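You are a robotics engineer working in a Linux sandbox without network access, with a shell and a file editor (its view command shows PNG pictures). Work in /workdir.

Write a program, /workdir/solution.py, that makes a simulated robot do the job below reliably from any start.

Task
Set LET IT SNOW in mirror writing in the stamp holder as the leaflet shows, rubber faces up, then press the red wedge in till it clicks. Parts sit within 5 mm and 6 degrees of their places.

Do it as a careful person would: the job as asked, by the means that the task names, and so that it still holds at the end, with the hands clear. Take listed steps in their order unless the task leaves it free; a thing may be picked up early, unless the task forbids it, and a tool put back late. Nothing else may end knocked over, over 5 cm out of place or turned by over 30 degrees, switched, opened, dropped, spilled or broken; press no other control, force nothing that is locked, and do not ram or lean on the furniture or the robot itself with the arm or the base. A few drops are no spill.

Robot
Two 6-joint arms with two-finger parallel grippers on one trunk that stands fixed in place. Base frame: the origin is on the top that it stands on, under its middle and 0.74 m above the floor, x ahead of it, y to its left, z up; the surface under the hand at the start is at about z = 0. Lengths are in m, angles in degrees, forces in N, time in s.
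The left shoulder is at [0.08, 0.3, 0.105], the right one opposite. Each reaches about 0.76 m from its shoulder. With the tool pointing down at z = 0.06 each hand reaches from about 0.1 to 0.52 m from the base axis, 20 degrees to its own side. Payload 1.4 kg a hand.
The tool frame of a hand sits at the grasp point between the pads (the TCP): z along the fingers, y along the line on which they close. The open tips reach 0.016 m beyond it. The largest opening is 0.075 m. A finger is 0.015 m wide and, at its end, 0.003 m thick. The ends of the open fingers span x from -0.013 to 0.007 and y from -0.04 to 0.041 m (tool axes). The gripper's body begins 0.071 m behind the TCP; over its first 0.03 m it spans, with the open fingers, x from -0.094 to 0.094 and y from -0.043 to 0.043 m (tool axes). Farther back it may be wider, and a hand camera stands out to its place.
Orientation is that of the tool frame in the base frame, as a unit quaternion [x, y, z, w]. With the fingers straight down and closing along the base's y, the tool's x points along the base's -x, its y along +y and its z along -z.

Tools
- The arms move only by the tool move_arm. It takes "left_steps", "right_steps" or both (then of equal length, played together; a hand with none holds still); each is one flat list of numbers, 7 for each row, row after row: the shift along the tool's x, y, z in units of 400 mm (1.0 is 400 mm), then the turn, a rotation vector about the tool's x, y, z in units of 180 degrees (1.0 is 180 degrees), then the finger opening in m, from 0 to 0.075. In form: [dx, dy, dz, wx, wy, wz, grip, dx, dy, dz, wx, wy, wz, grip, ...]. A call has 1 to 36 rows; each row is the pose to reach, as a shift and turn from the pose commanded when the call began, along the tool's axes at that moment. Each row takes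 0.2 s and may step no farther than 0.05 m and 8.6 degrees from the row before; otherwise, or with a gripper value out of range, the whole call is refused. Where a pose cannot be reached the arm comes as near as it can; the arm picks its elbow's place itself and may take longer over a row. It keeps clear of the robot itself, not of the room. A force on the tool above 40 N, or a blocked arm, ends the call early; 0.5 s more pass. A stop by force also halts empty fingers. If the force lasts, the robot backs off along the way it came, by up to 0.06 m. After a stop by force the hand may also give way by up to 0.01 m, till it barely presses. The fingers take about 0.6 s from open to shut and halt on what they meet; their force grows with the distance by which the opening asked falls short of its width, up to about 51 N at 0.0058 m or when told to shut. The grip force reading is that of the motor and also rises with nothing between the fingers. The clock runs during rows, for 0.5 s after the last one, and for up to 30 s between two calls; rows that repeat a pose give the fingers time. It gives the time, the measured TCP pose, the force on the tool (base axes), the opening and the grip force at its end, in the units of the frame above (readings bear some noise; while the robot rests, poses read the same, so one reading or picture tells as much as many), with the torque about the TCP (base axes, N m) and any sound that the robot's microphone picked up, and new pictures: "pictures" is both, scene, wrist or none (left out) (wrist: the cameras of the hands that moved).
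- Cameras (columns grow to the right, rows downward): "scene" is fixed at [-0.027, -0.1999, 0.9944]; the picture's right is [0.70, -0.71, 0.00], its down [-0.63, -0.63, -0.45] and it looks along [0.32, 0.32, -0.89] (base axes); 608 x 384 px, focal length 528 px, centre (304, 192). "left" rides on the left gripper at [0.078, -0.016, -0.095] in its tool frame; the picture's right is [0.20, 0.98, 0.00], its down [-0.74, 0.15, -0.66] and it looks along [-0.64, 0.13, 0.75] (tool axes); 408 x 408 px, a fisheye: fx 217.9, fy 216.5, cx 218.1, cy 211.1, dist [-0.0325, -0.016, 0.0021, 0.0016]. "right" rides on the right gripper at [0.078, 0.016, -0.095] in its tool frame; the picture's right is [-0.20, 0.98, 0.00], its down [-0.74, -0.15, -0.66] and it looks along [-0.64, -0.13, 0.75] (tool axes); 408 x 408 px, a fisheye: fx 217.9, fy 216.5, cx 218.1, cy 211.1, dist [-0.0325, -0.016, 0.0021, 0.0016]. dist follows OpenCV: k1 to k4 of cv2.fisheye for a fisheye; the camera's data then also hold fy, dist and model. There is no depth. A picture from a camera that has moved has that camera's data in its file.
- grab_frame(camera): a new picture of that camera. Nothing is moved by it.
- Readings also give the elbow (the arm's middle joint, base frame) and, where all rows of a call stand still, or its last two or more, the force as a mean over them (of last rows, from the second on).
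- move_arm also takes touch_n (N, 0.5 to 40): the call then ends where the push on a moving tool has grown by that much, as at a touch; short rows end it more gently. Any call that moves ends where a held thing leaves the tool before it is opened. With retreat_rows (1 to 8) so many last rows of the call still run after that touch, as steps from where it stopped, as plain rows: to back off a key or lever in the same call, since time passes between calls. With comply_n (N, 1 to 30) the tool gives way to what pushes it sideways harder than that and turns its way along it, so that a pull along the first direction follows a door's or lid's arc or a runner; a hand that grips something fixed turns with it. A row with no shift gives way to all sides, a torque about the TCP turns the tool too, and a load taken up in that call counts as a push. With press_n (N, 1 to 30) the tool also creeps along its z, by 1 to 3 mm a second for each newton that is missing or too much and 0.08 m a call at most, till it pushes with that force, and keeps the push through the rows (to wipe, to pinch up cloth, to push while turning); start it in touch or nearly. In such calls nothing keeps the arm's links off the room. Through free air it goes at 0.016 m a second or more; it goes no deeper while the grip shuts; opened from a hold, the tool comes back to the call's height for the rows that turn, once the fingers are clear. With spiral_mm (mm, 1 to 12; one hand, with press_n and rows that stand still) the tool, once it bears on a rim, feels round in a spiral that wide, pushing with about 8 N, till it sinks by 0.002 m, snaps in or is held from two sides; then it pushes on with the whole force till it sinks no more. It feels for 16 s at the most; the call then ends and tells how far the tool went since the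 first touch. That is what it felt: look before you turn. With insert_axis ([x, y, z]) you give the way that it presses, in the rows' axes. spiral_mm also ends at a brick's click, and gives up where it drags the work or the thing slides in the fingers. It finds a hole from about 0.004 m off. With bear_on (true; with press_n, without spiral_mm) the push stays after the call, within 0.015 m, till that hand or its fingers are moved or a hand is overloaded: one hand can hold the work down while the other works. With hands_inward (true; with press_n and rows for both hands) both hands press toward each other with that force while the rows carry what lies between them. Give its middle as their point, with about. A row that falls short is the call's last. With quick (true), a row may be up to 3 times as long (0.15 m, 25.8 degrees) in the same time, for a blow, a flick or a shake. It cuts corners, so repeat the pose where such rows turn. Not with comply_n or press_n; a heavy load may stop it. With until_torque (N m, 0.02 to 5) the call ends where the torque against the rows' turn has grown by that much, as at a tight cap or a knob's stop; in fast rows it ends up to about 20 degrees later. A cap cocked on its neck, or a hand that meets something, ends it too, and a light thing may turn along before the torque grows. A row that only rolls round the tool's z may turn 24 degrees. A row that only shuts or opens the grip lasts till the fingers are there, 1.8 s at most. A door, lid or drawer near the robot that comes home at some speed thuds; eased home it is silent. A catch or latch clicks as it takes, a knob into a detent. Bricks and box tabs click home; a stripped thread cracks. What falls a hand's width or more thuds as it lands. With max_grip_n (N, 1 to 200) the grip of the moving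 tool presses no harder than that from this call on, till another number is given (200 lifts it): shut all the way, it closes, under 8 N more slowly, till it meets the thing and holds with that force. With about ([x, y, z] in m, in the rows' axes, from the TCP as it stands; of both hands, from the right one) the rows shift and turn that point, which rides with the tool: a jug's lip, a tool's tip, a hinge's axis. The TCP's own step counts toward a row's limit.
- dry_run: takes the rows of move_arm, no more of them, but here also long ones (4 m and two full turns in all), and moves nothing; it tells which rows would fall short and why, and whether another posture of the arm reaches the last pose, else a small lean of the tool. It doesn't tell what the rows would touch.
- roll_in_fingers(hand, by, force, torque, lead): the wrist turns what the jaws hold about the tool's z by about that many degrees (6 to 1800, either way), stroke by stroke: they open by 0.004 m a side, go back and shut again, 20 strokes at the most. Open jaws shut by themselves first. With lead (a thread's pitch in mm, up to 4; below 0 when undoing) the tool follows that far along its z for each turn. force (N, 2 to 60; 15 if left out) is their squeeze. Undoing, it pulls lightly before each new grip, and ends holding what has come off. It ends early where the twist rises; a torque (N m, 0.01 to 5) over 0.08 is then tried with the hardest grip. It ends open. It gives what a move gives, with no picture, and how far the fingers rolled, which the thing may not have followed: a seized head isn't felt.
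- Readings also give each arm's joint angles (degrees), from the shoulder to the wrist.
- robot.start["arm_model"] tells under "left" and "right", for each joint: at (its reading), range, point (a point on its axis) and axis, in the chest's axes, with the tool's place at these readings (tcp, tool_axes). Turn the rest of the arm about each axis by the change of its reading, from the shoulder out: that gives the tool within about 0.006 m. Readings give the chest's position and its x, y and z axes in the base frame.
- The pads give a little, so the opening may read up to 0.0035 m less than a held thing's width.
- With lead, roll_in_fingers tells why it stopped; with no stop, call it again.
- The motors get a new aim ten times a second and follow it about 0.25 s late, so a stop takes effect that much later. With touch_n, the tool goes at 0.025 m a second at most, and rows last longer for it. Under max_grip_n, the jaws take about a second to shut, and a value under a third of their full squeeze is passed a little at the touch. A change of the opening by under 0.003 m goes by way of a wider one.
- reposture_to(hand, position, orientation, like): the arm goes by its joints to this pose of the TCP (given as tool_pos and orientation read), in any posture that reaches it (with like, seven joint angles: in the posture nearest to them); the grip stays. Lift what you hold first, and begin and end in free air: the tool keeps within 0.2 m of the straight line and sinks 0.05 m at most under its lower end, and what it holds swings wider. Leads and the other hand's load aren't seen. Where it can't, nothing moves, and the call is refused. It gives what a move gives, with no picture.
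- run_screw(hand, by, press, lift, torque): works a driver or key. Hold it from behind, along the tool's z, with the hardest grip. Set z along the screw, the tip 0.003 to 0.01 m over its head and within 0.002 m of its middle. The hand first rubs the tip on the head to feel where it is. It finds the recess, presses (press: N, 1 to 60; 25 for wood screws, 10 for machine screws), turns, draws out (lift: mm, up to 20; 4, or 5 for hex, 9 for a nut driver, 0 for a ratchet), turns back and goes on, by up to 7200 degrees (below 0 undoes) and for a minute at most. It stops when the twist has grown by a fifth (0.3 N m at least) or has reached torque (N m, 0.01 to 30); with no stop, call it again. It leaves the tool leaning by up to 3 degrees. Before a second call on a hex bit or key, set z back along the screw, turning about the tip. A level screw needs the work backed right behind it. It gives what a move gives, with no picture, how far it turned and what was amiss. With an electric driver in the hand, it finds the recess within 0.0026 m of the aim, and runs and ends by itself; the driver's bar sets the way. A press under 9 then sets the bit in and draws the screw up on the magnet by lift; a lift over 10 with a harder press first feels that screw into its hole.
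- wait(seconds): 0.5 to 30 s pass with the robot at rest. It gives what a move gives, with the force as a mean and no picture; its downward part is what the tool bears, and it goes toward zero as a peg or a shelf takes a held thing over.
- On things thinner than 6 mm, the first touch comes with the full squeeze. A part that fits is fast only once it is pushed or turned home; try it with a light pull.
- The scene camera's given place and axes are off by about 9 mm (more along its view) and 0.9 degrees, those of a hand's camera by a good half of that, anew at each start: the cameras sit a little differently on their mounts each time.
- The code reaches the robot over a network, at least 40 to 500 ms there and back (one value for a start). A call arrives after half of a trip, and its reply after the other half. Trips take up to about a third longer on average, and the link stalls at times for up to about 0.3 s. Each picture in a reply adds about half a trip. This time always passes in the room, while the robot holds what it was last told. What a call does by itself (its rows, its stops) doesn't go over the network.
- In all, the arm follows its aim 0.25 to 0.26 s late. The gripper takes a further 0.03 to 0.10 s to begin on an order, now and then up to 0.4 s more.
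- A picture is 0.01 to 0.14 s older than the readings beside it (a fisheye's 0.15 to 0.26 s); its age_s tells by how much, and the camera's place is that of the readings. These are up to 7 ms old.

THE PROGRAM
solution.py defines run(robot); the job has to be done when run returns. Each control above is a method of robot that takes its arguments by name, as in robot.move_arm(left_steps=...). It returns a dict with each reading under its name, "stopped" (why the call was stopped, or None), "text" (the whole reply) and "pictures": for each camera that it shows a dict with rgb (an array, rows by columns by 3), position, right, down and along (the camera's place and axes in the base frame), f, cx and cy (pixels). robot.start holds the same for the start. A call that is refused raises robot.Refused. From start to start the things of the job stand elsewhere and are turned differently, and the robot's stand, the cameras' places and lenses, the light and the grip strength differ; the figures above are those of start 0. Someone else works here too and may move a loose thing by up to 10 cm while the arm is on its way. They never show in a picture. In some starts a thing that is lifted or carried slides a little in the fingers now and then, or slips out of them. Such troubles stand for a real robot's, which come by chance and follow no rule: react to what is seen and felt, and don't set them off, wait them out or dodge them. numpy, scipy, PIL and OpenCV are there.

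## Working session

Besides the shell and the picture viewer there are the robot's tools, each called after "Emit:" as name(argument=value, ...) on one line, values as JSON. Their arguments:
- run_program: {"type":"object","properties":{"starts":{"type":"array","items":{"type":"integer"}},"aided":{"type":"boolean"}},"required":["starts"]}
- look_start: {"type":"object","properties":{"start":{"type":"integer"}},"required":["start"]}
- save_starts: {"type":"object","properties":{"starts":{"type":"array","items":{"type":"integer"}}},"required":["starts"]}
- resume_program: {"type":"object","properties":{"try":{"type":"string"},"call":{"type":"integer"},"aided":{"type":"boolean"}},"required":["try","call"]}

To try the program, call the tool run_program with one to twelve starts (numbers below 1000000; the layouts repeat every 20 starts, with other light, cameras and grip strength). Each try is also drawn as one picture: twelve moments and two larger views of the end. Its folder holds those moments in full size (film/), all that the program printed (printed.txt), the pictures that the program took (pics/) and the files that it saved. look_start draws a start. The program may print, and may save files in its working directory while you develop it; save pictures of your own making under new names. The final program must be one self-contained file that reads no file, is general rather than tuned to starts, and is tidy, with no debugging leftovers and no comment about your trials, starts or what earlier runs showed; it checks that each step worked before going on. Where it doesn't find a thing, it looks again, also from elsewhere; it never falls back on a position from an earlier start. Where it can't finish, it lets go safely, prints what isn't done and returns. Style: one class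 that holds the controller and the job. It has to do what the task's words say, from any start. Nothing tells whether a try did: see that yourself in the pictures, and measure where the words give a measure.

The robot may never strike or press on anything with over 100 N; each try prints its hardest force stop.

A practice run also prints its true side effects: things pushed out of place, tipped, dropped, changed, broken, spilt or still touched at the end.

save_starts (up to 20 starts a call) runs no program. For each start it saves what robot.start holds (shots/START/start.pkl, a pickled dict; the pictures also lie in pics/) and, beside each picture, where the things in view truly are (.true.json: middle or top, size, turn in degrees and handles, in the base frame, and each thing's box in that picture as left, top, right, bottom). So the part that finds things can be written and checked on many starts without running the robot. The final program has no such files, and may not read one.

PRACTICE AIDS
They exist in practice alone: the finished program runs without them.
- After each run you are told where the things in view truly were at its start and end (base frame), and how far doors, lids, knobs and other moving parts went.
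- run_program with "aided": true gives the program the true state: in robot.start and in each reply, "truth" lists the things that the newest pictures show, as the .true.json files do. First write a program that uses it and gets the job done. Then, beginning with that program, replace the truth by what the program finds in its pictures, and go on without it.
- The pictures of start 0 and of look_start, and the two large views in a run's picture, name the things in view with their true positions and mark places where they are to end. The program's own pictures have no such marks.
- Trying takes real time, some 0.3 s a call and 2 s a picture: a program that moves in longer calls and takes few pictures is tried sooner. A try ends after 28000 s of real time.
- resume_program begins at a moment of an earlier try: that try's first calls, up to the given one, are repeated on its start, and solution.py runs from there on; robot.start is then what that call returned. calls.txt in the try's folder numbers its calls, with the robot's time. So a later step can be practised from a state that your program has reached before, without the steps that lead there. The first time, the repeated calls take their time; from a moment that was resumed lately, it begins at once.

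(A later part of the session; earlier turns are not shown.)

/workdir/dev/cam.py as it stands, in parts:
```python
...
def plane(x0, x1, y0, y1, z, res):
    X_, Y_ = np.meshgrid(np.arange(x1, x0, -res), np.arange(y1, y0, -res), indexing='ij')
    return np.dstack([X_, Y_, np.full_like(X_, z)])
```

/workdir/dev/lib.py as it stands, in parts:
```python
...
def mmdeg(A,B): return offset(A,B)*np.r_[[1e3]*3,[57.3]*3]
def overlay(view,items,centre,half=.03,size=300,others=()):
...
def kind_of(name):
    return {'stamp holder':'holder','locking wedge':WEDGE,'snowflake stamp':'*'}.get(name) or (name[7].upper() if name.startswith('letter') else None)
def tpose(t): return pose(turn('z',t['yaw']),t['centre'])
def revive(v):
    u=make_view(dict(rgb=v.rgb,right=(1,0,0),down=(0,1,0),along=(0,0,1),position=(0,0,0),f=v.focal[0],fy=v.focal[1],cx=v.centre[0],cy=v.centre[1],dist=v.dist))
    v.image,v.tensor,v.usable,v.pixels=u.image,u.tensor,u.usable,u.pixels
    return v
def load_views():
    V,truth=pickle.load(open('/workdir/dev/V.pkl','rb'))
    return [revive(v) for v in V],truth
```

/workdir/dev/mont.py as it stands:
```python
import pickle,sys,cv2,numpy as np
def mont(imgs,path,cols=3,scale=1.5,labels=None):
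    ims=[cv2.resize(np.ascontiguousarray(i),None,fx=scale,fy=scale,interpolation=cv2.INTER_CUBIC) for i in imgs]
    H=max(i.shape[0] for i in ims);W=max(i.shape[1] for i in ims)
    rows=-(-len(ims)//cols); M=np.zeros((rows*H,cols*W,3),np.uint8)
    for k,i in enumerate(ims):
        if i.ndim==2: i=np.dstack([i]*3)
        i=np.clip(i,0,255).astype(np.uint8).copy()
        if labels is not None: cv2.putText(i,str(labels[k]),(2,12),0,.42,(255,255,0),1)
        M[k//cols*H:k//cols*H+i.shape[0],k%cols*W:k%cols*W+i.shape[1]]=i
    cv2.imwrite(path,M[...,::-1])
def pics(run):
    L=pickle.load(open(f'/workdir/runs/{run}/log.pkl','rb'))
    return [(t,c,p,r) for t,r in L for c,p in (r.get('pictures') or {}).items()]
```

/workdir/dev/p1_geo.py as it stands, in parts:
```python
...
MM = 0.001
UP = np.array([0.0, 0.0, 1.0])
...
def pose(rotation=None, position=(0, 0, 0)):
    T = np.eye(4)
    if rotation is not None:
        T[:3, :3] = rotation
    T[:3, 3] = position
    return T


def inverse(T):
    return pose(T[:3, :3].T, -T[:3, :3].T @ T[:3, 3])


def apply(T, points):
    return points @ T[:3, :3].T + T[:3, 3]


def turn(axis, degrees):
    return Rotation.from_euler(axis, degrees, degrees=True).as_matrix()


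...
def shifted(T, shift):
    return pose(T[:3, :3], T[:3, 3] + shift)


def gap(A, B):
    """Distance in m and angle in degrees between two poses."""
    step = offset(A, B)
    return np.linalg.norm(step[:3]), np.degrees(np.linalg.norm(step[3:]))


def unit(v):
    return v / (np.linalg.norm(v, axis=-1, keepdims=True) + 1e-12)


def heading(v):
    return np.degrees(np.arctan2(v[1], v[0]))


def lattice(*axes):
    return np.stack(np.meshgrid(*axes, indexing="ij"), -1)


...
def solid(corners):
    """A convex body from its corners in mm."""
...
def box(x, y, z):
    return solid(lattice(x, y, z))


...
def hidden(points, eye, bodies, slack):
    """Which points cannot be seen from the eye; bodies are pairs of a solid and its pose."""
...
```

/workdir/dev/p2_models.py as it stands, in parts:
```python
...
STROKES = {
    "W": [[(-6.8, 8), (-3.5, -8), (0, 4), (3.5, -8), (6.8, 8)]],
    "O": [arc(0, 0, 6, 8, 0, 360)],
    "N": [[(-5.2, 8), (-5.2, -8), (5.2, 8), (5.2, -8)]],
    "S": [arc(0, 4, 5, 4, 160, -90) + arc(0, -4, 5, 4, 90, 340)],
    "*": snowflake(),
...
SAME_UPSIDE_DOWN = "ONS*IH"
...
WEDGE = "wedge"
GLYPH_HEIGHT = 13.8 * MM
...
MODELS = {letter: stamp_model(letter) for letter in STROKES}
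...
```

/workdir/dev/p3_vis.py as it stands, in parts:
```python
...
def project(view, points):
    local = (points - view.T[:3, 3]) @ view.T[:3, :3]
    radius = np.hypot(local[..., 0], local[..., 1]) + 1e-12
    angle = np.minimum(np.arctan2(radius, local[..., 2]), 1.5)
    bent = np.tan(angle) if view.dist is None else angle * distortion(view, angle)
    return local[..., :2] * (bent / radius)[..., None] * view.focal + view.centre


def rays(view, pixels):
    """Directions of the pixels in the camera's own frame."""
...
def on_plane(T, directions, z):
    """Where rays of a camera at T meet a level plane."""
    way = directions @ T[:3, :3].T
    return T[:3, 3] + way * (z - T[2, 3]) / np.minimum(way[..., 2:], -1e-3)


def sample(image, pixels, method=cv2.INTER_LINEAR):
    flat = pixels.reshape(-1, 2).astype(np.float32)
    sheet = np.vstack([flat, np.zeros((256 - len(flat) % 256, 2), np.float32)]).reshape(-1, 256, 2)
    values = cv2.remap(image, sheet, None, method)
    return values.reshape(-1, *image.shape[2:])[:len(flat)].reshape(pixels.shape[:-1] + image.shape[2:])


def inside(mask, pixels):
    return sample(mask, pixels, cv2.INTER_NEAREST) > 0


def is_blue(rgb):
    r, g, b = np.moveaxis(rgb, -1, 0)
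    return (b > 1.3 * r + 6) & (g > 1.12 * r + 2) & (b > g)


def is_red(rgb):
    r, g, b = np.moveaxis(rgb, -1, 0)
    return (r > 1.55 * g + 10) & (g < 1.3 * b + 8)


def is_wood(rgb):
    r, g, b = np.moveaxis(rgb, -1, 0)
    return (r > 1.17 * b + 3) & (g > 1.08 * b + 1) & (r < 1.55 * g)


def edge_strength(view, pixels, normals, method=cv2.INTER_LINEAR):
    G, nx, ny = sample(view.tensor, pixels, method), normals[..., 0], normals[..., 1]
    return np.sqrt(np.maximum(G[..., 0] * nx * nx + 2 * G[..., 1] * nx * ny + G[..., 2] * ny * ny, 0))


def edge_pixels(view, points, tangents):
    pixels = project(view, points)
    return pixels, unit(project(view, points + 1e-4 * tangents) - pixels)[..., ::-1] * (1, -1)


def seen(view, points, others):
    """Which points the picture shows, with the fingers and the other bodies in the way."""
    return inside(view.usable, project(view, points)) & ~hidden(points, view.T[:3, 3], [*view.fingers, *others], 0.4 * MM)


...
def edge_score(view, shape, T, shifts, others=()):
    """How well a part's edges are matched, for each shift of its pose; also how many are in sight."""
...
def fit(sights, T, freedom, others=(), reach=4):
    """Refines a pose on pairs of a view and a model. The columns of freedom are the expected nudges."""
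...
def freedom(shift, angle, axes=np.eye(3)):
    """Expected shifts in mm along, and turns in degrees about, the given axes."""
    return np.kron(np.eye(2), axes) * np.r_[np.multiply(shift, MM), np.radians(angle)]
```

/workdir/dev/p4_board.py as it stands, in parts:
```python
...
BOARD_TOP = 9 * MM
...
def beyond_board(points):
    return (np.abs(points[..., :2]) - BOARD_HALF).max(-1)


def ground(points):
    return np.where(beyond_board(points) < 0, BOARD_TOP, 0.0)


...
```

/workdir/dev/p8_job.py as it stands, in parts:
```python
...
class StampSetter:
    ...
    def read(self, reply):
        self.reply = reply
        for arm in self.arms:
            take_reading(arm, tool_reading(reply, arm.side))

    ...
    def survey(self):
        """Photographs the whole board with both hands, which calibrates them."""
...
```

```bash
cd /workdir/dev; cat >> lib.py <<'E'
def load_survey(run):
    V,truth,arms=pickle.load(open(f'/workdir/runs/{run}/survey.pkl','rb'))
    b=[t for t in truth if 'board' in t['name']][0]; B=tpose(b); B[2,3]=0
    return [revive(v) for v in V],[(kind_of(t['name']),inverse(B)@tpose(t),t.get('tilt')) for t in truth if kind_of(t['name'])],arms
E
python - <<'E'
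from lib import *
V,th,arms=load_survey('008_start0')
mont([v.rgb for v in V],'../v/a.png',4,.85)
E
```

```text
(no output)
```

View /workdir/v/a.png

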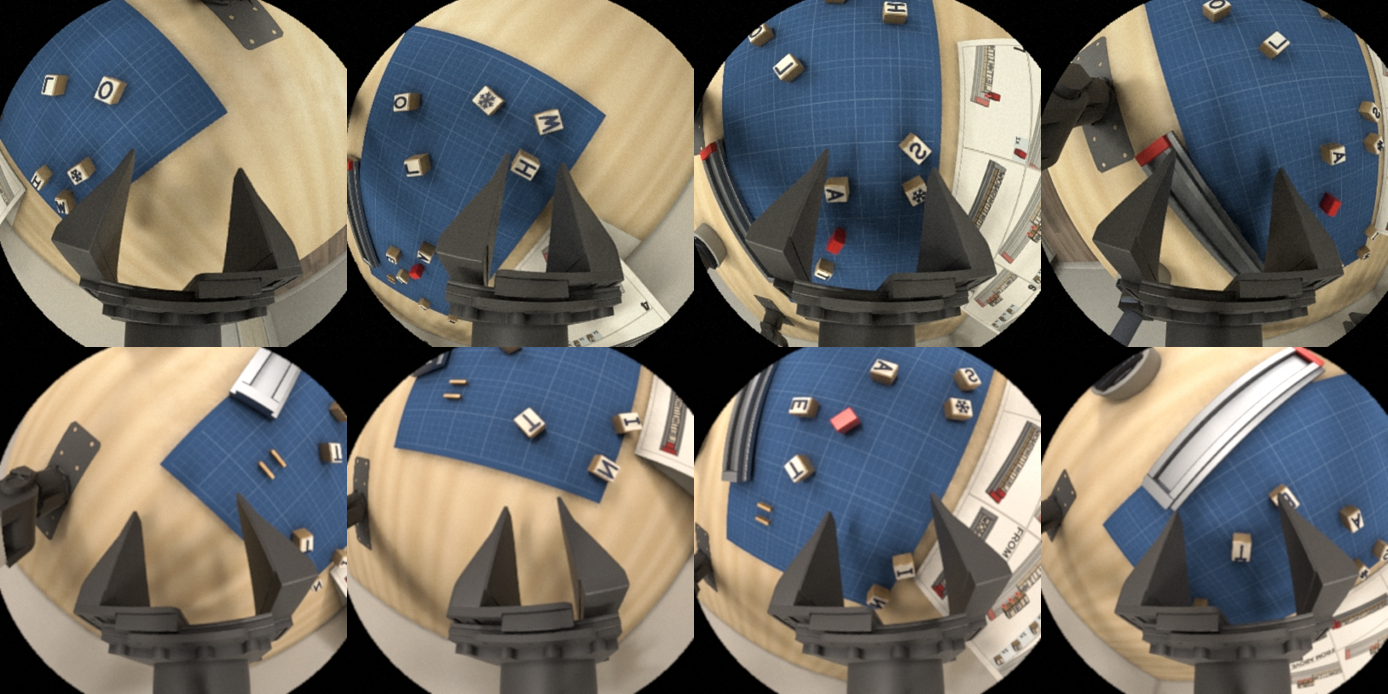

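```bash
cd /workdir/dev; python - <<'E'
from lib import *
ims=[];lab=[]
for run in ['009_start1','009_start3','009_start4','009_start8','009_start12']:
    V,th,arms=load_survey(run)
    for k,T,tilt in th:
        if tilt==90:
            S=sorted([v for v in V if seen(v,T[None,:3,3],[])[0]],key=lambda v:np.linalg.norm(v.T[:3,3]-T[:3,3]))[:2]
            for v in S: ims.append(overlay(v,[],T[:3,3],.05,220)); lab.append(f'{run[9:]} {k} {np.linalg.norm(v.T[:3,3]-T[:3,3]):.2f}')
mont(ims,'../v/a.png',5,1,lab)
# mosaic
ims=[]
for run in ['008_start0','009_start4','009_start9','009_start12']:
    V,th,arms=load_survey(run)
    P=lattice(np.arange(.24,-.28,-.0012),np.arange(-.39,.39,.0012))[...,::-1]; P=np.dstack([P,np.full(P.shape[:2],.009)])
    best=np.full(P.shape[:2],9.); M=np.zeros(P.shape,np.uint8)
    for v in V:
        ok=seen(v,P.reshape(-1,3),[]).reshape(P.shape[:2]); d=np.linalg.norm(P-v.T[:3,3],axis=2); k=ok&(d<best); best[k]=d[k]; M[k]=sample(v.rgb,project(v,P))[k]
    M[best>.3]//=3
    for y in(.17,):M[int((.24-y)/.0012),::6]=(255,0,0)
    ims.append(M)
mont(ims,'../v/b.png',2,1)
E
```

```text
(no output)
```

View /workdir/v/a.png

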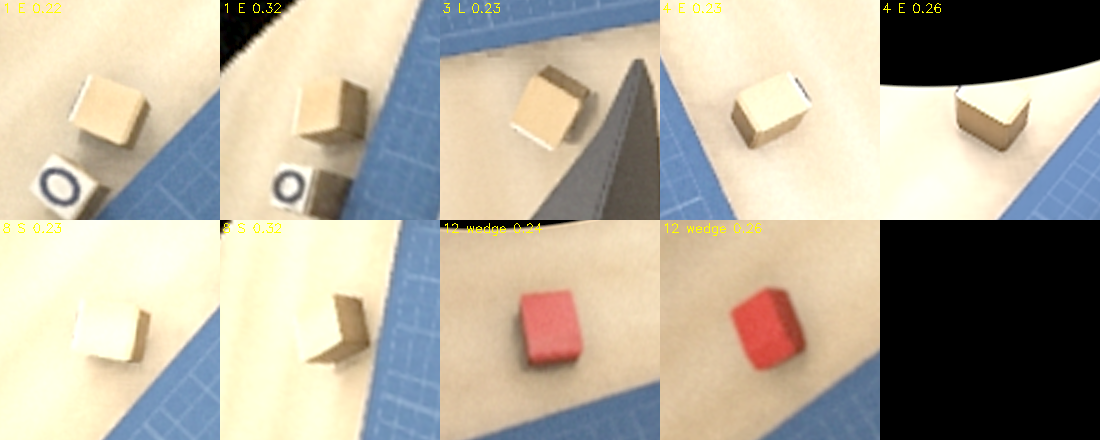

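View /workdir/v/b.png

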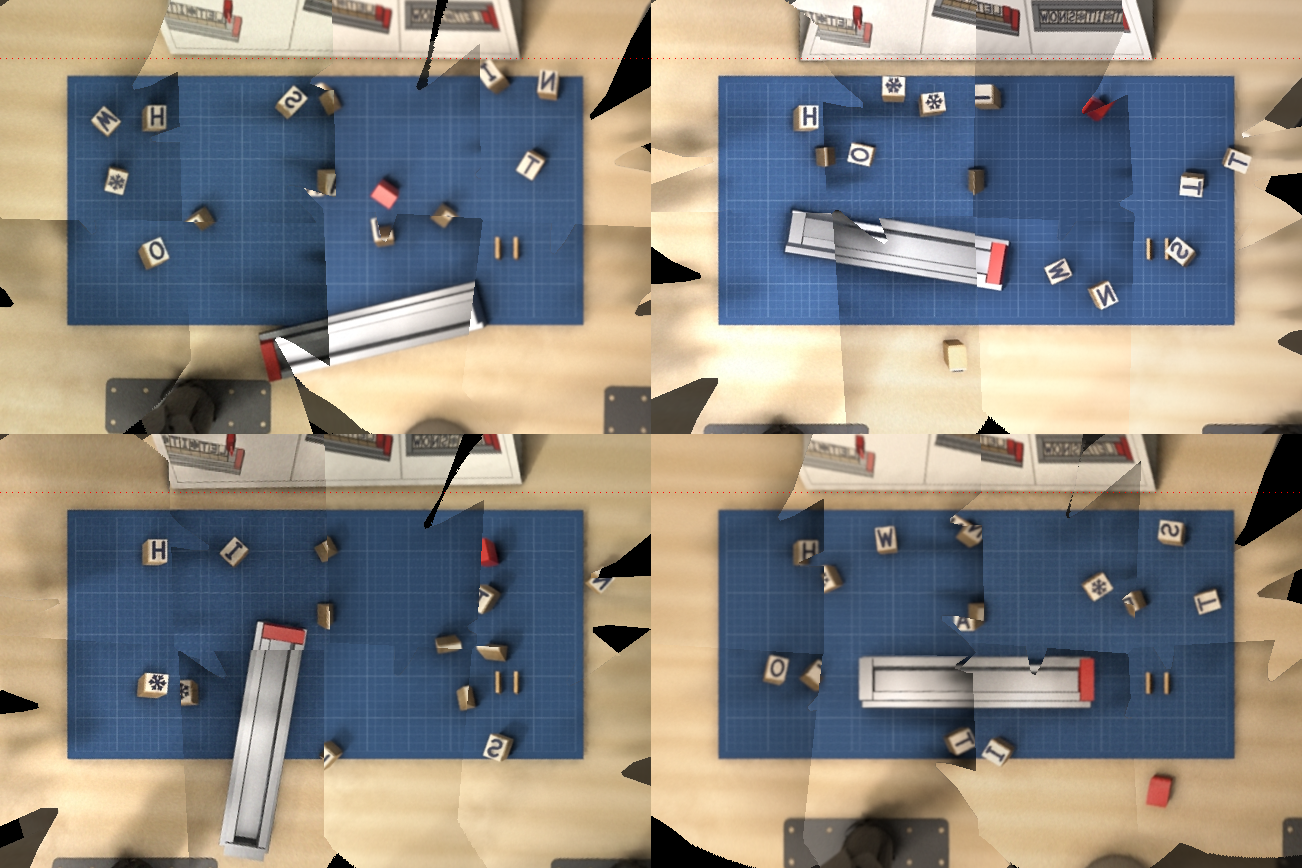

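```bash
cd /workdir/dev; python - <<'E'
s=open('p4_board.py').read()
s=s.replace("np.where(beyond_board(points) < 0, BOARD_TOP, 0.0)","np.where(beyond_board(points) < 5 * MM, BOARD_TOP, 0.0)")
open('p4_board.py','w').write(s)
E
cat > p5_find.py <<'E'

# ---------------------------------------------------------------- finding the parts

FLOOR = -0.0 * MM
DISC = np.array([p for p in lattice(*[np.arange(-10, 11)] * 2).reshape(-1, 2) if p @ p < 106])
READINGS = [(letter, yaw) for letter in STROKES for yaw in range(0, 180 if letter in SAME_UPSIDE_DOWN else 360, 10)]
CUBE_TURNS = Rotation.create_group("O").as_matrix()


def centred(rows):
    return unit(rows - rows.mean(-1, keepdims=True))


TEMPLATES = centred(np.array([np.tanh(sample(MODELS[letter].glyph, DISC @ turn("z", yaw)[:2, :2] * 10 + 160) / 1.4)
                              for letter, yaw in READINGS]))


def half_size(kind):
    return np.array([8, 12, 16] if kind == WEDGE else [10, 12, 15]) * MM


def in_channel(T, holder):
    return holder is not None and (np.abs(apply(inverse(holder.T), T[:3, 3])) < (0.12, 0.007, 0.035)).all()


def resting(kind, T, holder):
    """The nearest pose in which the part lies flat on what is under it."""
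    floor = holder.T @ pose(None, FLOOR * UP) if in_channel(T, holder) else pose(None, ground(T[:3, 3]) * UP)
    local = inverse(floor) @ T
    k = np.abs(local[2, :3]).argmax()
    up = local[:3, k] * np.sign(local[2, k])
    axis = np.cross(up, UP)
    level = Rotation.from_rotvec(unit(axis) * np.arctan2(np.linalg.norm(axis), up[2])).as_matrix()
    return floor @ pose(level @ local[:3, :3], (*local[:2, 3], half_size(kind)[k]))


def merit(found):
    return found.edges + found.match


def fit_part(views, kind, T, others, holder, reach=3):
    """Fits a part as lying flat, or as leaning where that suits the pictures clearly better."""
    sights = [(view, MODELS[kind]) for view in views]
    flat = fit(sights, resting(kind, T, holder), freedom((4, 4, 0.2), (0.3, 0.3, 8)), others, reach)
    if flat.edges > 0.55 and not 0 < flat.match < 0.85:
        return flat
    free = fit(sights, T, freedom((4, 4, 5), (10, 10, 8)), others, reach)
    distance, angle = gap(free.T, resting(kind, free.T, holder))
    sunk = free.T[2, 3] - np.abs(free.T[2, :3]) @ half_size(kind) < -2 * MM
    return free if merit(free) > merit(flat) + 0.12 and (distance > 2.5 * MM or angle > 7) and not sunk else flat


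def colour_share(views, kind, T, others):
    """The share of the part's outline that has its colour, or None where it is out of sight."""
    points = apply(T, lattice(*[(-0.6, 0, 0.6)] * 3).reshape(-1, 3) * half_size(kind))
    colours = np.vstack([sample(view.image, project(view, points))[seen(view, points, others)] for view in views])
    if len(colours) < 12:
        return None
    bright = colours.mean(1) > 60
    return np.mean(is_red(colours) if kind == WEDGE else ~is_red(colours) & ~is_blue(colours) & (is_wood(colours) | bright))


def overhead(view, z, others, reach=0.2):
    """The picture as from straight above, a pixel to the mm in a level plane."""
    steps = np.arange(-reach, reach, MM)
    points = lattice(view.T[0, 3] + steps, view.T[1, 3] + steps, [z])[:, :, 0]
    coarse = points[::4, ::4]
    valid = seen(view, coarse.reshape(-1, 3), others).reshape(coarse.shape[:2]) & (beyond_board(coarse) < 0.13)
    valid = cv2.resize(valid.astype(np.uint8), points.shape[:2], interpolation=cv2.INTER_NEAREST)
    return points, sample(view.image, project(view, points)), valid > 0


def summits(values, spacing, least):
    """Indices of the local maxima above least, the highest first."""
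    top = np.argwhere((values > least) & (values == cv2.dilate(values, np.ones((spacing, spacing)))))
    kept = []
    for index in sorted(top, key=lambda i: -values[tuple(i)]):
        if all(np.abs(index - other).max() > spacing / 2 for other in kept):
            kept.append(index)
    return [tuple(index) for index in kept]


def find_letters(view, others, holder):
    """Stamps that show their letter to the camera and are not among the others."""
    points, colour, valid = overhead(view, 0.038, others)
    grey = np.sqrt(colour[..., :2].sum(2))
    paper = cv2.morphologyEx(grey, cv2.MORPH_CLOSE, np.ones((9, 9)))
    ink = np.clip(1 - grey / (paper + 1) - 0.1, 0, 0.3) * ~is_blue(cv2.dilate(colour, np.ones((7, 7))))
    density = cv2.GaussianBlur(ink.astype(np.float32), (0, 0), 4) * valid
    shifts = lattice(*[np.arange(-7, 8)] * 2).reshape(-1, 2)
    stamps = []
    for index in summits(np.pad(density[18:-18, 18:-18], 18), 13, 0.015)[:40]:
        patches = index + shifts[:, None] + DISC
        scores = centred(grey[patches[..., 0], patches[..., 1]]) @ TEMPLATES.T
        best, trials, tried = scores.max(0), [], []
        for k in np.argsort(-best)[:12]:
            letter, yaw = READINGS[k]
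            if best[k] < max(0.55, best.max() - 0.12) or any(l == letter and abs(y - yaw) < 25 for l, y in tried):
                continue
            tried.append(READINGS[k])
            sight = points[tuple(index + shifts[scores[:, k].argmax()])] - view.T[:3, 3]
            for floor in (0.0, BOARD_TOP, 0.021):
                middle = view.T[:3, 3] + sight * (floor + 0.015 + GLYPH_HEIGHT - view.T[2, 3]) / sight[2] - GLYPH_HEIGHT * UP
                T = pose(turn("z", yaw), middle)
                if gap(T, resting(letter, T, holder))[0] < 7 * MM:
                    trials.append(Record(kind=letter, **vars(fit_part([view], letter, T, others, holder))))
        found = max(trials, key=merit, default=None)
        if found and found.match > 0.8 and found.edges > 0.35 and all(gap(found.T, s.T)[0] > 0.016 for s in stamps):
            stamps.append(found)
    return stamps


def odd_spots(views, others, red):
    """Places where the pictures show something red, or else something that is not the bare board or table."""
    bins = np.arange(-0.46, 0.46, 2 * MM)
    evidence = np.zeros((len(bins) - 1,) * 2, np.float32)
    for view in views:
        directions = rays(view, view.pixels[::2, ::2])
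        colour, tensor = view.image[::2, ::2], view.tensor[::2, ::2]
        below = on_plane(view.T, directions, 0.005)
        if red:
            odd = is_red(colour)
        else:
            sharp = (tensor[..., 0] + tensor[..., 2] > 0.04 ** 2) & (beyond_board(below) > 6 * MM)
            odd = (sharp | (beyond_board(below) < -6 * MM)) & ~is_blue(colour) & ~is_red(colour) & (colour.mean(2) > 50)
        odd &= (view.usable[::2, ::2] > 0) & (directions @ view.T[2, :3] < -0.5) & (beyond_board(below) < 0.12)
        directions = directions[odd][~hidden(below[odd], view.T[:3, 3], [*view.fingers, *others], 2.5 * MM)]
        points = on_plane(view.T, directions, 0.024 if red else 0.018)
        area = (2 * np.linalg.norm(points - view.T[:3, 3], axis=1) / view.focal[0] / MM) ** 2
        tally = np.histogram2d(points[:, 0], points[:, 1], (bins, bins), weights=area / 4)[0]
        evidence += np.minimum(cv2.GaussianBlur(tally.astype(np.float32), (0, 0), 4), 0.5)
    return [np.array([bins[i] + MM, bins[j] + MM, 0.02]) for i, j in summits(evidence, 13, 0.06)]


def best_views(views, point, others, count):
    useful = [view for view in views if seen(view, point + np.outer((0, 0.008), UP), others).all()]
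    return sorted(useful, key=lambda view: np.linalg.norm(view.T[:3, 3] - point))[:count]


def find_block(views, kind, spot, others, holder):
    """The wedge or an unread stamp near the spot, lying in any way, or None."""
    views = best_views(views, spot, others, 3)
    if not views:
        return None
    shifts = lattice(np.arange(-14, 15, 2), np.arange(-14, 15, 2), [0]).reshape(-1, 3) * MM
    trials = []
    for side, yaw in itertools.product((np.eye(3), turn("x", 90), turn("y", 90)), range(0, 180, 12)):
        T = resting(kind, pose(turn("z", yaw) @ side, spot), holder)
        score, count = [sum(v) for v in zip(*[edge_score(view, MODELS[kind], T, shifts, others) for view in views])]
        trials.append((score.max() / (count + 10), shifted(T, shifts[score.argmax()])))
    trials = [fit_part(views, kind, T, others, holder) for _, T in sorted(trials, key=lambda t: -t[0])[:5]]
    found = max(trials, key=merit)
    if found.edges > 0.33 and (colour_share(views, kind, found.T, others) or 0) > 0.75:
        return Record(kind=kind, **vars(found))
    return None


def end_in_place(views, T, others):
    """Whether the red stop is where this pose of the holder has it, or None where it is out of sight."""
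    points = apply(T, lattice((124, 128, 132), np.arange(-18, 19, 6), [12]).reshape(-1, 3) * MM)
    red = np.concatenate([is_red(sample(view.image, project(view, points)))[seen(view, points, others)] for view in views])
    return red.mean() > 0.55 if len(red) > 10 else None


def find_holder(views, spot, others):
    """The holder, if its red stop is at the spot, or None."""
    shape, spot = MODELS["holder"], np.r_[spot[:2], 0.021]
    strip = lattice(np.arange(-240, -10, 8), np.arange(-30, 31, 1.5), [6]).reshape(-1, 3) * MM
    yaws, lengthwise = np.arange(0, 360, 3), []
    for yaw in yaws:
        R = turn("z", yaw)
        points, votes = spot + strip @ R.T, []
        for view in best_views(views, spot - 0.09 * R[:, 0], others, 2):
            pixels, normals = edge_pixels(view, points, R[:, 0])
            along_it, across_it = [np.tanh(edge_strength(view, pixels, n) / 0.1) for n in (normals, normals[:, ::-1] * (1, -1))]
            votes.append(np.mean((along_it - across_it) * inside(view.usable, pixels) * ~is_blue(sample(view.image, pixels))))
        lengthwise.append(max(votes, default=0))
    yaw = yaws[np.argmax(lengthwise)]
    way = turn("z", yaw)[:, 0]
    views = list({id(view): view for d in (0.0, 0.13, 0.25) for view in best_views(views, spot - d * way, others, 2)}.values())
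    if not views:
        return None
    shifts = lattice(np.arange(-12, 13, 3), np.arange(-10, 11, 2), (-8, -4, 0)).reshape(-1, 3) * MM
    trials = []
    for swing, roll in itertools.product(np.arange(-4.5, 5, 1.5), (-6, 0, 6)):
        T = pose(turn("ZX", (yaw + swing, roll)), spot) @ pose(None, (-0.128, 0, 0))
        score = sum(edge_score(view, shape, T, shifts @ T[:3, :3].T, others)[0] for view in views)
        trials.append((score.max(), T @ pose(None, shifts[score.argmax()])))
    sights = [(view, shape) for view in views]
    trials = [fit(sights, T, freedom((5, 5, 4), (4, 4, 3)), others) for _, T in sorted(trials, key=lambda t: -t[0])[:5]]
    found = max(trials, key=merit)
    return Record(kind="holder", **vars(found)) if found.edges > 0.35 and end_in_place(views, found.T, others) else None

E
cat > b8.py <<'E'
from lib import *
leaf=solid([(x, y, z) for x in (-215, 215) for y, z in ((168, 0), (265, 268), (365, 0))])
def bod(ps): return [(s,p.T) for p in ps for s in MODELS[p.kind].solids]
def cmp(p,th):
    k,T,tilt=min([t for t in th if (t[0]=='holder')==(p.kind=='holder')],key=lambda t:gap(t[1],p.T)[0]); e=mmdeg(p.T,T)
    if k in 'ONS*IHwedge': e[5]=(heading(p.T[:2,0])-heading(T[:2,0])+90)%180-90
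    return k,e,tilt
for run in sys.argv[1:]:
    V,th,arms=load_survey(run); t0=time.time()
    fix=[(leaf,pose())]+[(box((-40,40),(-104,104),(0,6)),a.stand) for a in arms]+[(box((-45,45),(-45,45),(0,130)),a.stand) for a in arms]+[(box((205,235),(-73,-47),(9,19)),pose())]
    parts=[];holder=None
    spots=odd_spots(V,fix,True)
    for s in spots:
        h=find_holder(V,s,fix)
        if h: holder=h; print(' holder',cmp(h,th),round(h.edges,2),np.degrees(np.arccos(h.T[2,2])).round(1)); break
    t1=time.time()
    for v in V:
        parts+=find_letters(v,fix+bod(parts+[holder]*bool(holder)),holder)
    t2=time.time()
    for red,kind in((True,WEDGE),(False,None)):
        sp=odd_spots(V,fix+bod(parts+[holder]*bool(holder)),red); print(' spots',len(sp),end='')
        for s in sp:
            b=find_block(V,kind,s,fix+bod(parts+[holder]*bool(holder)),holder)
            if b: parts.append(b)
    print(run,len(spots),''.join(sorted(str(p.kind)[0] for p in parts if p.kind)),np.round([t1-t0,t2-t1,time.time()-t2],1))
    for p in parts:
        k,e,tilt=cmp(p,th)
        if k!=p.kind or np.abs(e[:3]).max()>1.5 or np.abs(e[3:]).max()>4 or p.edges<.45: print('   ',p.kind,k,tilt,e.round(1),round(p.edges,2),round(p.match,2),p.T[:3,3].round(3))
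E
python b8.py 008_start0 009_start{1,3,4,8,9,12}
```

```text
 holder ('holder', array([-0.09,  0.82,  0.37,  6.51, -0.63, -0.22]), 7) 0.51 6.5
 spots 1 spots 33008_start0 2 ***AAEHILNOSSTTTTWw [ 2.8 26.3 15.5]
    A A 0 [-0.4  0.  -0.  -0.  -0.  -1.6] 0.45 0.94 [0.   0.03 0.02]
    * * 0 [-0.2  0.2 -0.   0.  -0.   1.3] 0.45 0.85 [0.01 0.12 0.02]
    T T 0 [-1.  -1.6  5.1 -0.3 -0.5 -0.8] 0.79 0.89 [ 0.14 -0.02  0.03]
    None O 0 [ 72.4 -88.   -2.6 -93.7  50.3  67. ] 0.38 0.0 [-0.14 -0.16  0.02]
    None T 0 [  68.   -69.9   -3.   -24.8 -115.7 -113.2] 0.35 0.0 [ 0.32 -0.03  0.02]
    None O 0 [ 57.  -88.3  -3.7 -90.3  48.3  67.9] 0.35 0.0 [-0.15 -0.16  0.02]
    None * 0 [-67.6 -63.4 -11.6  91.   -0.7  14.4] 0.45 0.0 [-0.32 -0.04  0.01]
    None N 0 [ 49.5 -45.6 -12.1  15.1 119.5   7.2] 0.51 0.0 [0.32 0.09 0.01]
    None N 0 [ 49.5 -20.2 -11.3  14.9 118.6   7.5] 0.66 0.0 [0.32 0.11 0.01]
    None T 0 [68.7  2.5 -9.1 -2.2 -7.4 31.9] 0.47 0.0 [0.32 0.05 0.01]
 holder ('holder', array([-0.04,  0.14,  0.31, -0.94,  0.07,  0.02]), 0) 0.6 0.9
 spots 1 spots 44009_start1 2 **AHIIILNOSSSTTTTWw [ 3.1 27.2 21.5]
    H H 0 [-0.8 -2.7  0.   0.   0.1  0.6] 0.67 0.98 [-0.21  0.1   0.02]
    I T 0 [   0.6 -112.2   -1.8   -8.7    7.8 -177.4] 0.36 0.9 [-0.12 -0.03  0.02]
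    I I 0 [-109.2   72.1    8.9    3.2  -18.2  -17.4] 0.37 0.8 [-0.11 -0.05  0.03]
    S S 0 [ 0.   1.7  0.   0.  -0.   1.1] 0.81 0.95 [ 0.19 -0.02  0.02]
    N N 0 [-0.7  1.8 -0.  -0.   0.   1.5] 0.71 0.96 [0.28 0.1  0.02]
    S S 0 [ 0.   1.2 -0.  -0.1  0.   3.8] 0.42 0.94 [ 0.19 -0.02  0.02]
    T T 0 [ -1.4   6.9  -0.    0.    0.  178.5] 0.46 0.87 [ 0.16 -0.12  0.02]
    T * 0 [20.1 -3.3  4.6 -2.6  6.7  9.3] 0.38 0.8 [0.04 0.12 0.03]
    O O 0 [ 1.7  0.9 -0.  -0.  -0.   1.4] 0.53 0.97 [ 0.13 -0.16  0.01]
    None E 90 [  0.3   3.5  -0.  -80.1 -41.9 -14.8] 0.47 0.0 [ 0.09 -0.17  0.01]
    None O 0 [ 11.    5.5   5.4 -13.7  89.   82.9] 0.36 0.0 [ 0.14 -0.16  0.02]
    None N 0 [-62.6  91.8  -9.   -0.   -0.  -83.5] 0.36 0.0 [0.21 0.19 0.01]
    None N 0 [-60.3 144.1  -9.   -0.    0.   33.6] 0.4 0.0 [0.22 0.24 0.01]
    None L 0 [ 96.4  -1.   -2.4  59.7 -82.7  82.2] 0.34 0.0 [ 0.32 -0.11  0.02]
    None N 0 [ 40.9 -47.3  -8.7  11.5  -7.2  33. ] 0.41 0.0 [0.32 0.05 0.01]
    None L 0 [ 96.7  52.2  -2.6  60.1 -82.1  81.3] 0.36 0.0 [ 0.32 -0.06  0.02]
    None L 0 [ 98.1  77.5 -11.7  62.1 -82.4  80.5] 0.48 0.0 [ 0.32 -0.04  0.01]
    None I 0 [-42.3 -32.8  -2.9  47.8  81.3 -20.6] 0.36 0.0 [-0.04 -0.16  0.02]
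    None H 0 [-111.4  -47.2   -6.1   -4.2   99.    28.8] 0.39 0.0 [-0.32  0.05  0.02]
 holder ('holder', array([-0.  ,  0.16,  0.24, -0.74,  0.19, -0.31]), 0) 0.64 0.8
 spots 1 spots 42009_start3 2 **AAEEHINOOSTTTWw [ 3.1 25.9 16.4]
    E E 0 [-0.3  0.   0.   0.   0.  -0. ] 0.37 0.98 [0.14 0.05 0.02]
    None L 90 [ -1.7   0.9   1.4 -90.2  64.6 127. ] 0.6 0.0 [ 0.34 -0.03  0.01]
    None L 90 [77.9 49.   2.5 83.1 60.1 82. ] 0.48 0.0 [0.42 0.02 0.01]
    None L 90 [-19.5  61.6   1.1 -60.9  78.2  81.7] 0.45 0.0 [0.32 0.03 0.01]
 holder ('holder', array([-0.31,  0.07,  0.15, -0.95,  0.04, -0.14]), 0) 0.64 1.0
 spots 1 spots 41009_start4 2 **AHILNOOSTTTWw [ 1.9 31.6 20.7]
    None E 90 [  -0.6    1.1   -0.1   -8.9  126.9 -127.4] 0.55 0.0 [-0.03 -0.18  0.01]
    None wedge 0 [ 80.3 117.9 -11.4  82.7 -20.9  40.5] 0.36 0.0 [0.23 0.23 0.01]
    None T 0 [93.7 -8.8 -9.9  2.1 89.6 16.9] 0.38 0.0 [0.4  0.04 0.01]
    None T 0 [ 12.5  50.  -14.  -89.3   9.4   8.9] 0.42 0.0 [0.32 0.1  0.01]
    None H 0 [-109.3  -48.   -11.7   88.9    8.     0.1] 0.55 0.0 [-0.32  0.05  0.01]
    None S 0 [ 70.5  -1.8  -8.3   7.3  -7.5 -50.9] 0.46 0.0 [ 0.32 -0.07  0.02]
    None T 0 [ 57.2 -46.6  -0.2  -8.3  -5.9  96. ] 0.46 0.0 [ 0.32 -0.02  0.02]
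    None E 90 [ 39.2  27.7  12.  -11.2  -7.6 -94. ] 0.36 0.0 [ 0.01 -0.16  0.02]
 holder ('holder', array([-0.31,  0.04, -0.26, -0.7 ,  0.41,  0.25]), 0) 0.58 0.8
 spots 1 spots 38009_start8 2 ***AEEHHILNNOTTWw [ 1.8 33.3 17.5]
    * * 0 [ 1.  -0.1 -0.6 10.6 -2.7  2.2] 0.58 0.88 [-0.03  0.07  0.02]
    H N 0 [-0.4  0.5  0.  -0.   0.   4.3] 0.81 0.86 [0.18 0.04 0.02]
    None S 90 [ -0.8   2.8  -0.  -32.6 -90.6 -54.1] 0.44 0.0 [ 0.13 -0.18  0.01]
    None T 0 [-74.2  19.5  -2.7  68.6 -82.7  98.1] 0.34 0.0 [0.23 0.19 0.01]
    None T 0 [-79.3  47.1  -2.1  56.  -89.8  85.4] 0.42 0.0 [0.22 0.22 0.01]
    None L 0 [ 82.1 116.5 -14.  -75.   65.6 -75.5] 0.38 0.0 [0.37 0.04 0.01]
    None L 0 [ 34.2 116.6 -13.1 -89.2 -13.6 -13.7] 0.48 0.0 [0.32 0.04 0.01]
    None T 0 [  22.3  -71.1   -4.4  -26.8 -117.3 -111.3] 0.48 0.0 [0.32 0.1  0.01]
 holder ('holder', array([ 0.03,  0.04,  0.48,  0.6 , -0.39, -0.37]), 1) 0.62 0.7
 spots 1 spots 34009_start9 2 ***AEEHILLOOSTTWw [ 1.4 32.  14.2]
    L A 0 [-59.  -43.   11.7   0.3  -0.7  79.9] 0.36 0.82 [-0.06 -0.02  0.04]
    * * 0 [-0.9  0.3 -3.  -2.  -2.2  0.4] 0.35 0.86 [-0.16 -0.07  0.02]
    E E 0 [ 0.3  0.1 -0.  -0.   0.  -0.7] 0.43 0.89 [ 0.17 -0.08  0.02]
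    O O 0 [ 0.1  0.3 -0.  -0.  -0.  -5.9] 0.63 0.94 [ 0.21 -0.02  0.02]
    None N 0 [-0.8 -0.5 -0.   0.   0.  -1.8] 0.56 0.0 [0.33 0.06 0.01]
    None wedge 0 [ 43.  116.7  -9.9  -1.9   8.8  89.5] 0.51 0.0 [0.24 0.21 0.01]
    None wedge 0 [ 31.5 160.1 -12.7  90.   18.2  -9.3] 0.55 0.0 [0.23 0.25 0.01]
    None W 0 [ 47.7  55.9  -1.7 -19.5  95.7 -10. ] 0.34 0.0 [0.05 0.16 0.02]
    None N 0 [ -5.   39.9  -4.2 -93.1  34.9  32.1] 0.35 0.0 [0.32 0.1  0.01]
    None H 0 [-111.6  -53.   -12.9  -67.7   78.    22.1] 0.41 0.0 [-0.32  0.04  0.01]
    None H 0 [-109.3    5.4  -11.7   88.2    7.3   -0.3] 0.39 0.0 [-0.32  0.1   0.01]
    None L 0 [ 30.3 -16.9  -7.3  24.4  87.1  24. ] 0.43 0.0 [ 0.04 -0.16  0.02]
    None * 0 [-106.6  -48.8   -6.5  -13.5 -118.2   80.2] 0.48 0.0 [-0.32 -0.12  0.02]
 holder ('holder', array([ 0.07,  0.24, -0.31, -0.56,  0.02,  0.  ]), 0) 0.51 0.6
 spots 1 spots 35009_start12 3 ***AEHIIILNOOSSTTTWw [ 1.6 34.2 23. ]
    O O 0 [ 0.3 -1.3 -2.9  1.5  0.9  0.5] 0.59 0.94 [-0.24 -0.05  0.02]
    I L 0 [91.5  0.5 10.  16.2 -6.8 38.3] 0.37 0.83 [-0.11 -0.05  0.03]
    wedge wedge 90 [  0.   -0.9  -0.  -90.6  -2.8  10.1] 0.44 0.0 [ 0.22 -0.19  0.01]
    None wedge 90 [ 11.2  30.7  13.7 -21.6  90.8 -13.8] 0.35 0.0 [ 0.23 -0.16  0.02]
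    None S 0 [-22.5  89.5  -9.    5.7   8.7 -74.8] 0.37 0.0 [0.22 0.21 0.01]
    None I 0 [ 73.7 -18.   -1.   -1.9 -17.4  31.1] 0.43 0.0 [ 0.11 -0.16  0.02]
    None S 0 [142.4 123.8  -8.2  11.2   0.3 -26.1] 0.52 0.0 [0.38 0.24 0.02]
```

```bash
cd /workdir/dev; python - <<'E'
from lib import *
import json
for f in sorted(glob.glob('../shots/*/pics/*.true.json')):
    th=json.load(open(f))['things']; b=[t for t in th if 'board' in t['name']]; l=[t for t in th if 'leaf' in t['name']]
    if b and l and 'scene' in f: print(f.split('/')[2],((inverse(tpose(b[0]))@tpose(l[0]))[:2,3]*1e3).round(),l[0]['yaw']-b[0]['yaw'],end='; '); L=l[0]
print(L)
V,th,arms=load_survey('009_start4')
def flat(V,o,a,b,na,nb,res):
    P=o+lattice(np.arange(nb,0,-1)*res,np.arange(na)*res)[...,::-1]@np.array([a,b])
    best=np.full(P.shape[:2],9.); M=np.zeros(P.shape,np.uint8)
    for v in V:
        ok=seen(v,P.reshape(-1,3),[]).reshape(P.shape[:2]); d=np.linalg.norm(P-v.T[:3,3],axis=2); k=ok&(d<best); best[k]=d[k]; M[k]=sample(v.rgb,project(v,P),cv2.INTER_CUBIC)[k]
    return M
up=np.array([0,np.sin(np.radians(20)),np.cos(np.radians(20))])
M=flat(V,np.array([-.25,.17,0])-.02*up,np.array([1,0,0]),up,1000,300,.0005); M[-40,::5]=(255,0,0); M[::5,80]=(255,0,0); M[::5,920]=(255,0,0)
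V2,truth=load_views(); H=[tpose(t) for t in truth['006_start2'] if 'holder' in t['name']][0]
ims=[]
for e in (.115,-.115):
    c=apply(H,np.array([e,0,0])); S=sorted([v for v in V2 if v.run=='006_start2' and seen(v,c[None],[])[0]],key=lambda v:np.linalg.norm(v.T[:3,3]-c))[:2]
    ims+=[overlay(v,[(MODELS['holder'],H)],c,.04,330) for v in S]
cv2.imwrite('../v/a.png',np.vstack([np.pad(M,((0,0),(0,320),(0,0))),np.hstack(ims)])[...,::-1])
E
```

```text
Traceback (most recent call last):
  File "<stdin>", line 6, in <module>
NameError: name 'L' is not defined. Did you mean: 'l'?
```

View /workdir/v/a.png

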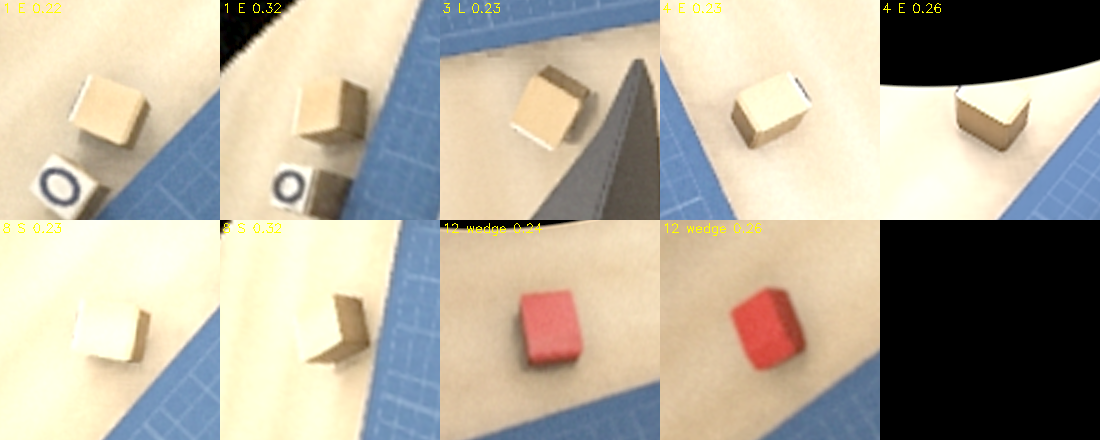

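```bash
cd /workdir/dev; cat > b9.py <<'E'
from lib import *
print([t for t in pickle.load(open('/workdir/runs/009_start4/survey.pkl','rb'))[1] if 'leaf' in t['name']])
V,th,arms=load_survey('009_start4')
def flat(V,o,a,b,na,nb,res):
    P=o+lattice(np.arange(nb,0,-1)*res,np.arange(na)*res)[...,::-1]@np.array([a,b])
    best=np.full(P.shape[:2],9.); M=np.zeros(P.shape,np.uint8)
    for v in V:
        ok=seen(v,P.reshape(-1,3),[]).reshape(P.shape[:2]); d=np.linalg.norm(P-v.T[:3,3],axis=2); k=ok&(d<best); best[k]=d[k]; M[k]=sample(v.rgb,project(v,P),cv2.INTER_CUBIC)[k]
    return M
up=np.array([0,np.sin(np.radians(20)),np.cos(np.radians(20))])
M=flat(V,np.array([-.25,.17,0])-.02*up,np.array([1,0,0]),up,1000,240,.0005); M[-40,::5]=(255,0,0); M[::5,80]=(255,0,0); M[::5,920]=(255,0,0)
V2,truth=load_views(); H=[tpose(t) for t in truth['006_start2'] if 'holder' in t['name']][0]
ims=[]
for e in (.115,-.115):
    c=apply(H,np.array([e,0,0])); S=sorted([v for v in V2 if v.run=='006_start2' and seen(v,c[None],[])[0]],key=lambda v:np.linalg.norm(v.T[:3,3]-c))[:2]
    ims+=[overlay(v,[(MODELS['holder'],H)],c,.04,330) for v in S]
cv2.imwrite('../v/a.png',np.vstack([np.pad(M,((0,0),(0,320),(0,0))),np.hstack(ims)])[...,::-1])
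E
python b9.py
```

```text
[{'name': 'greeting stamp leaflet', 'centre': [0.637, 0.07, 0.133], 'size': [0.42, 0.193, 0.265], 'yaw': -90.0, 'tilt': 0, 'foot_top_z': [0.0, 0.265]}]
```

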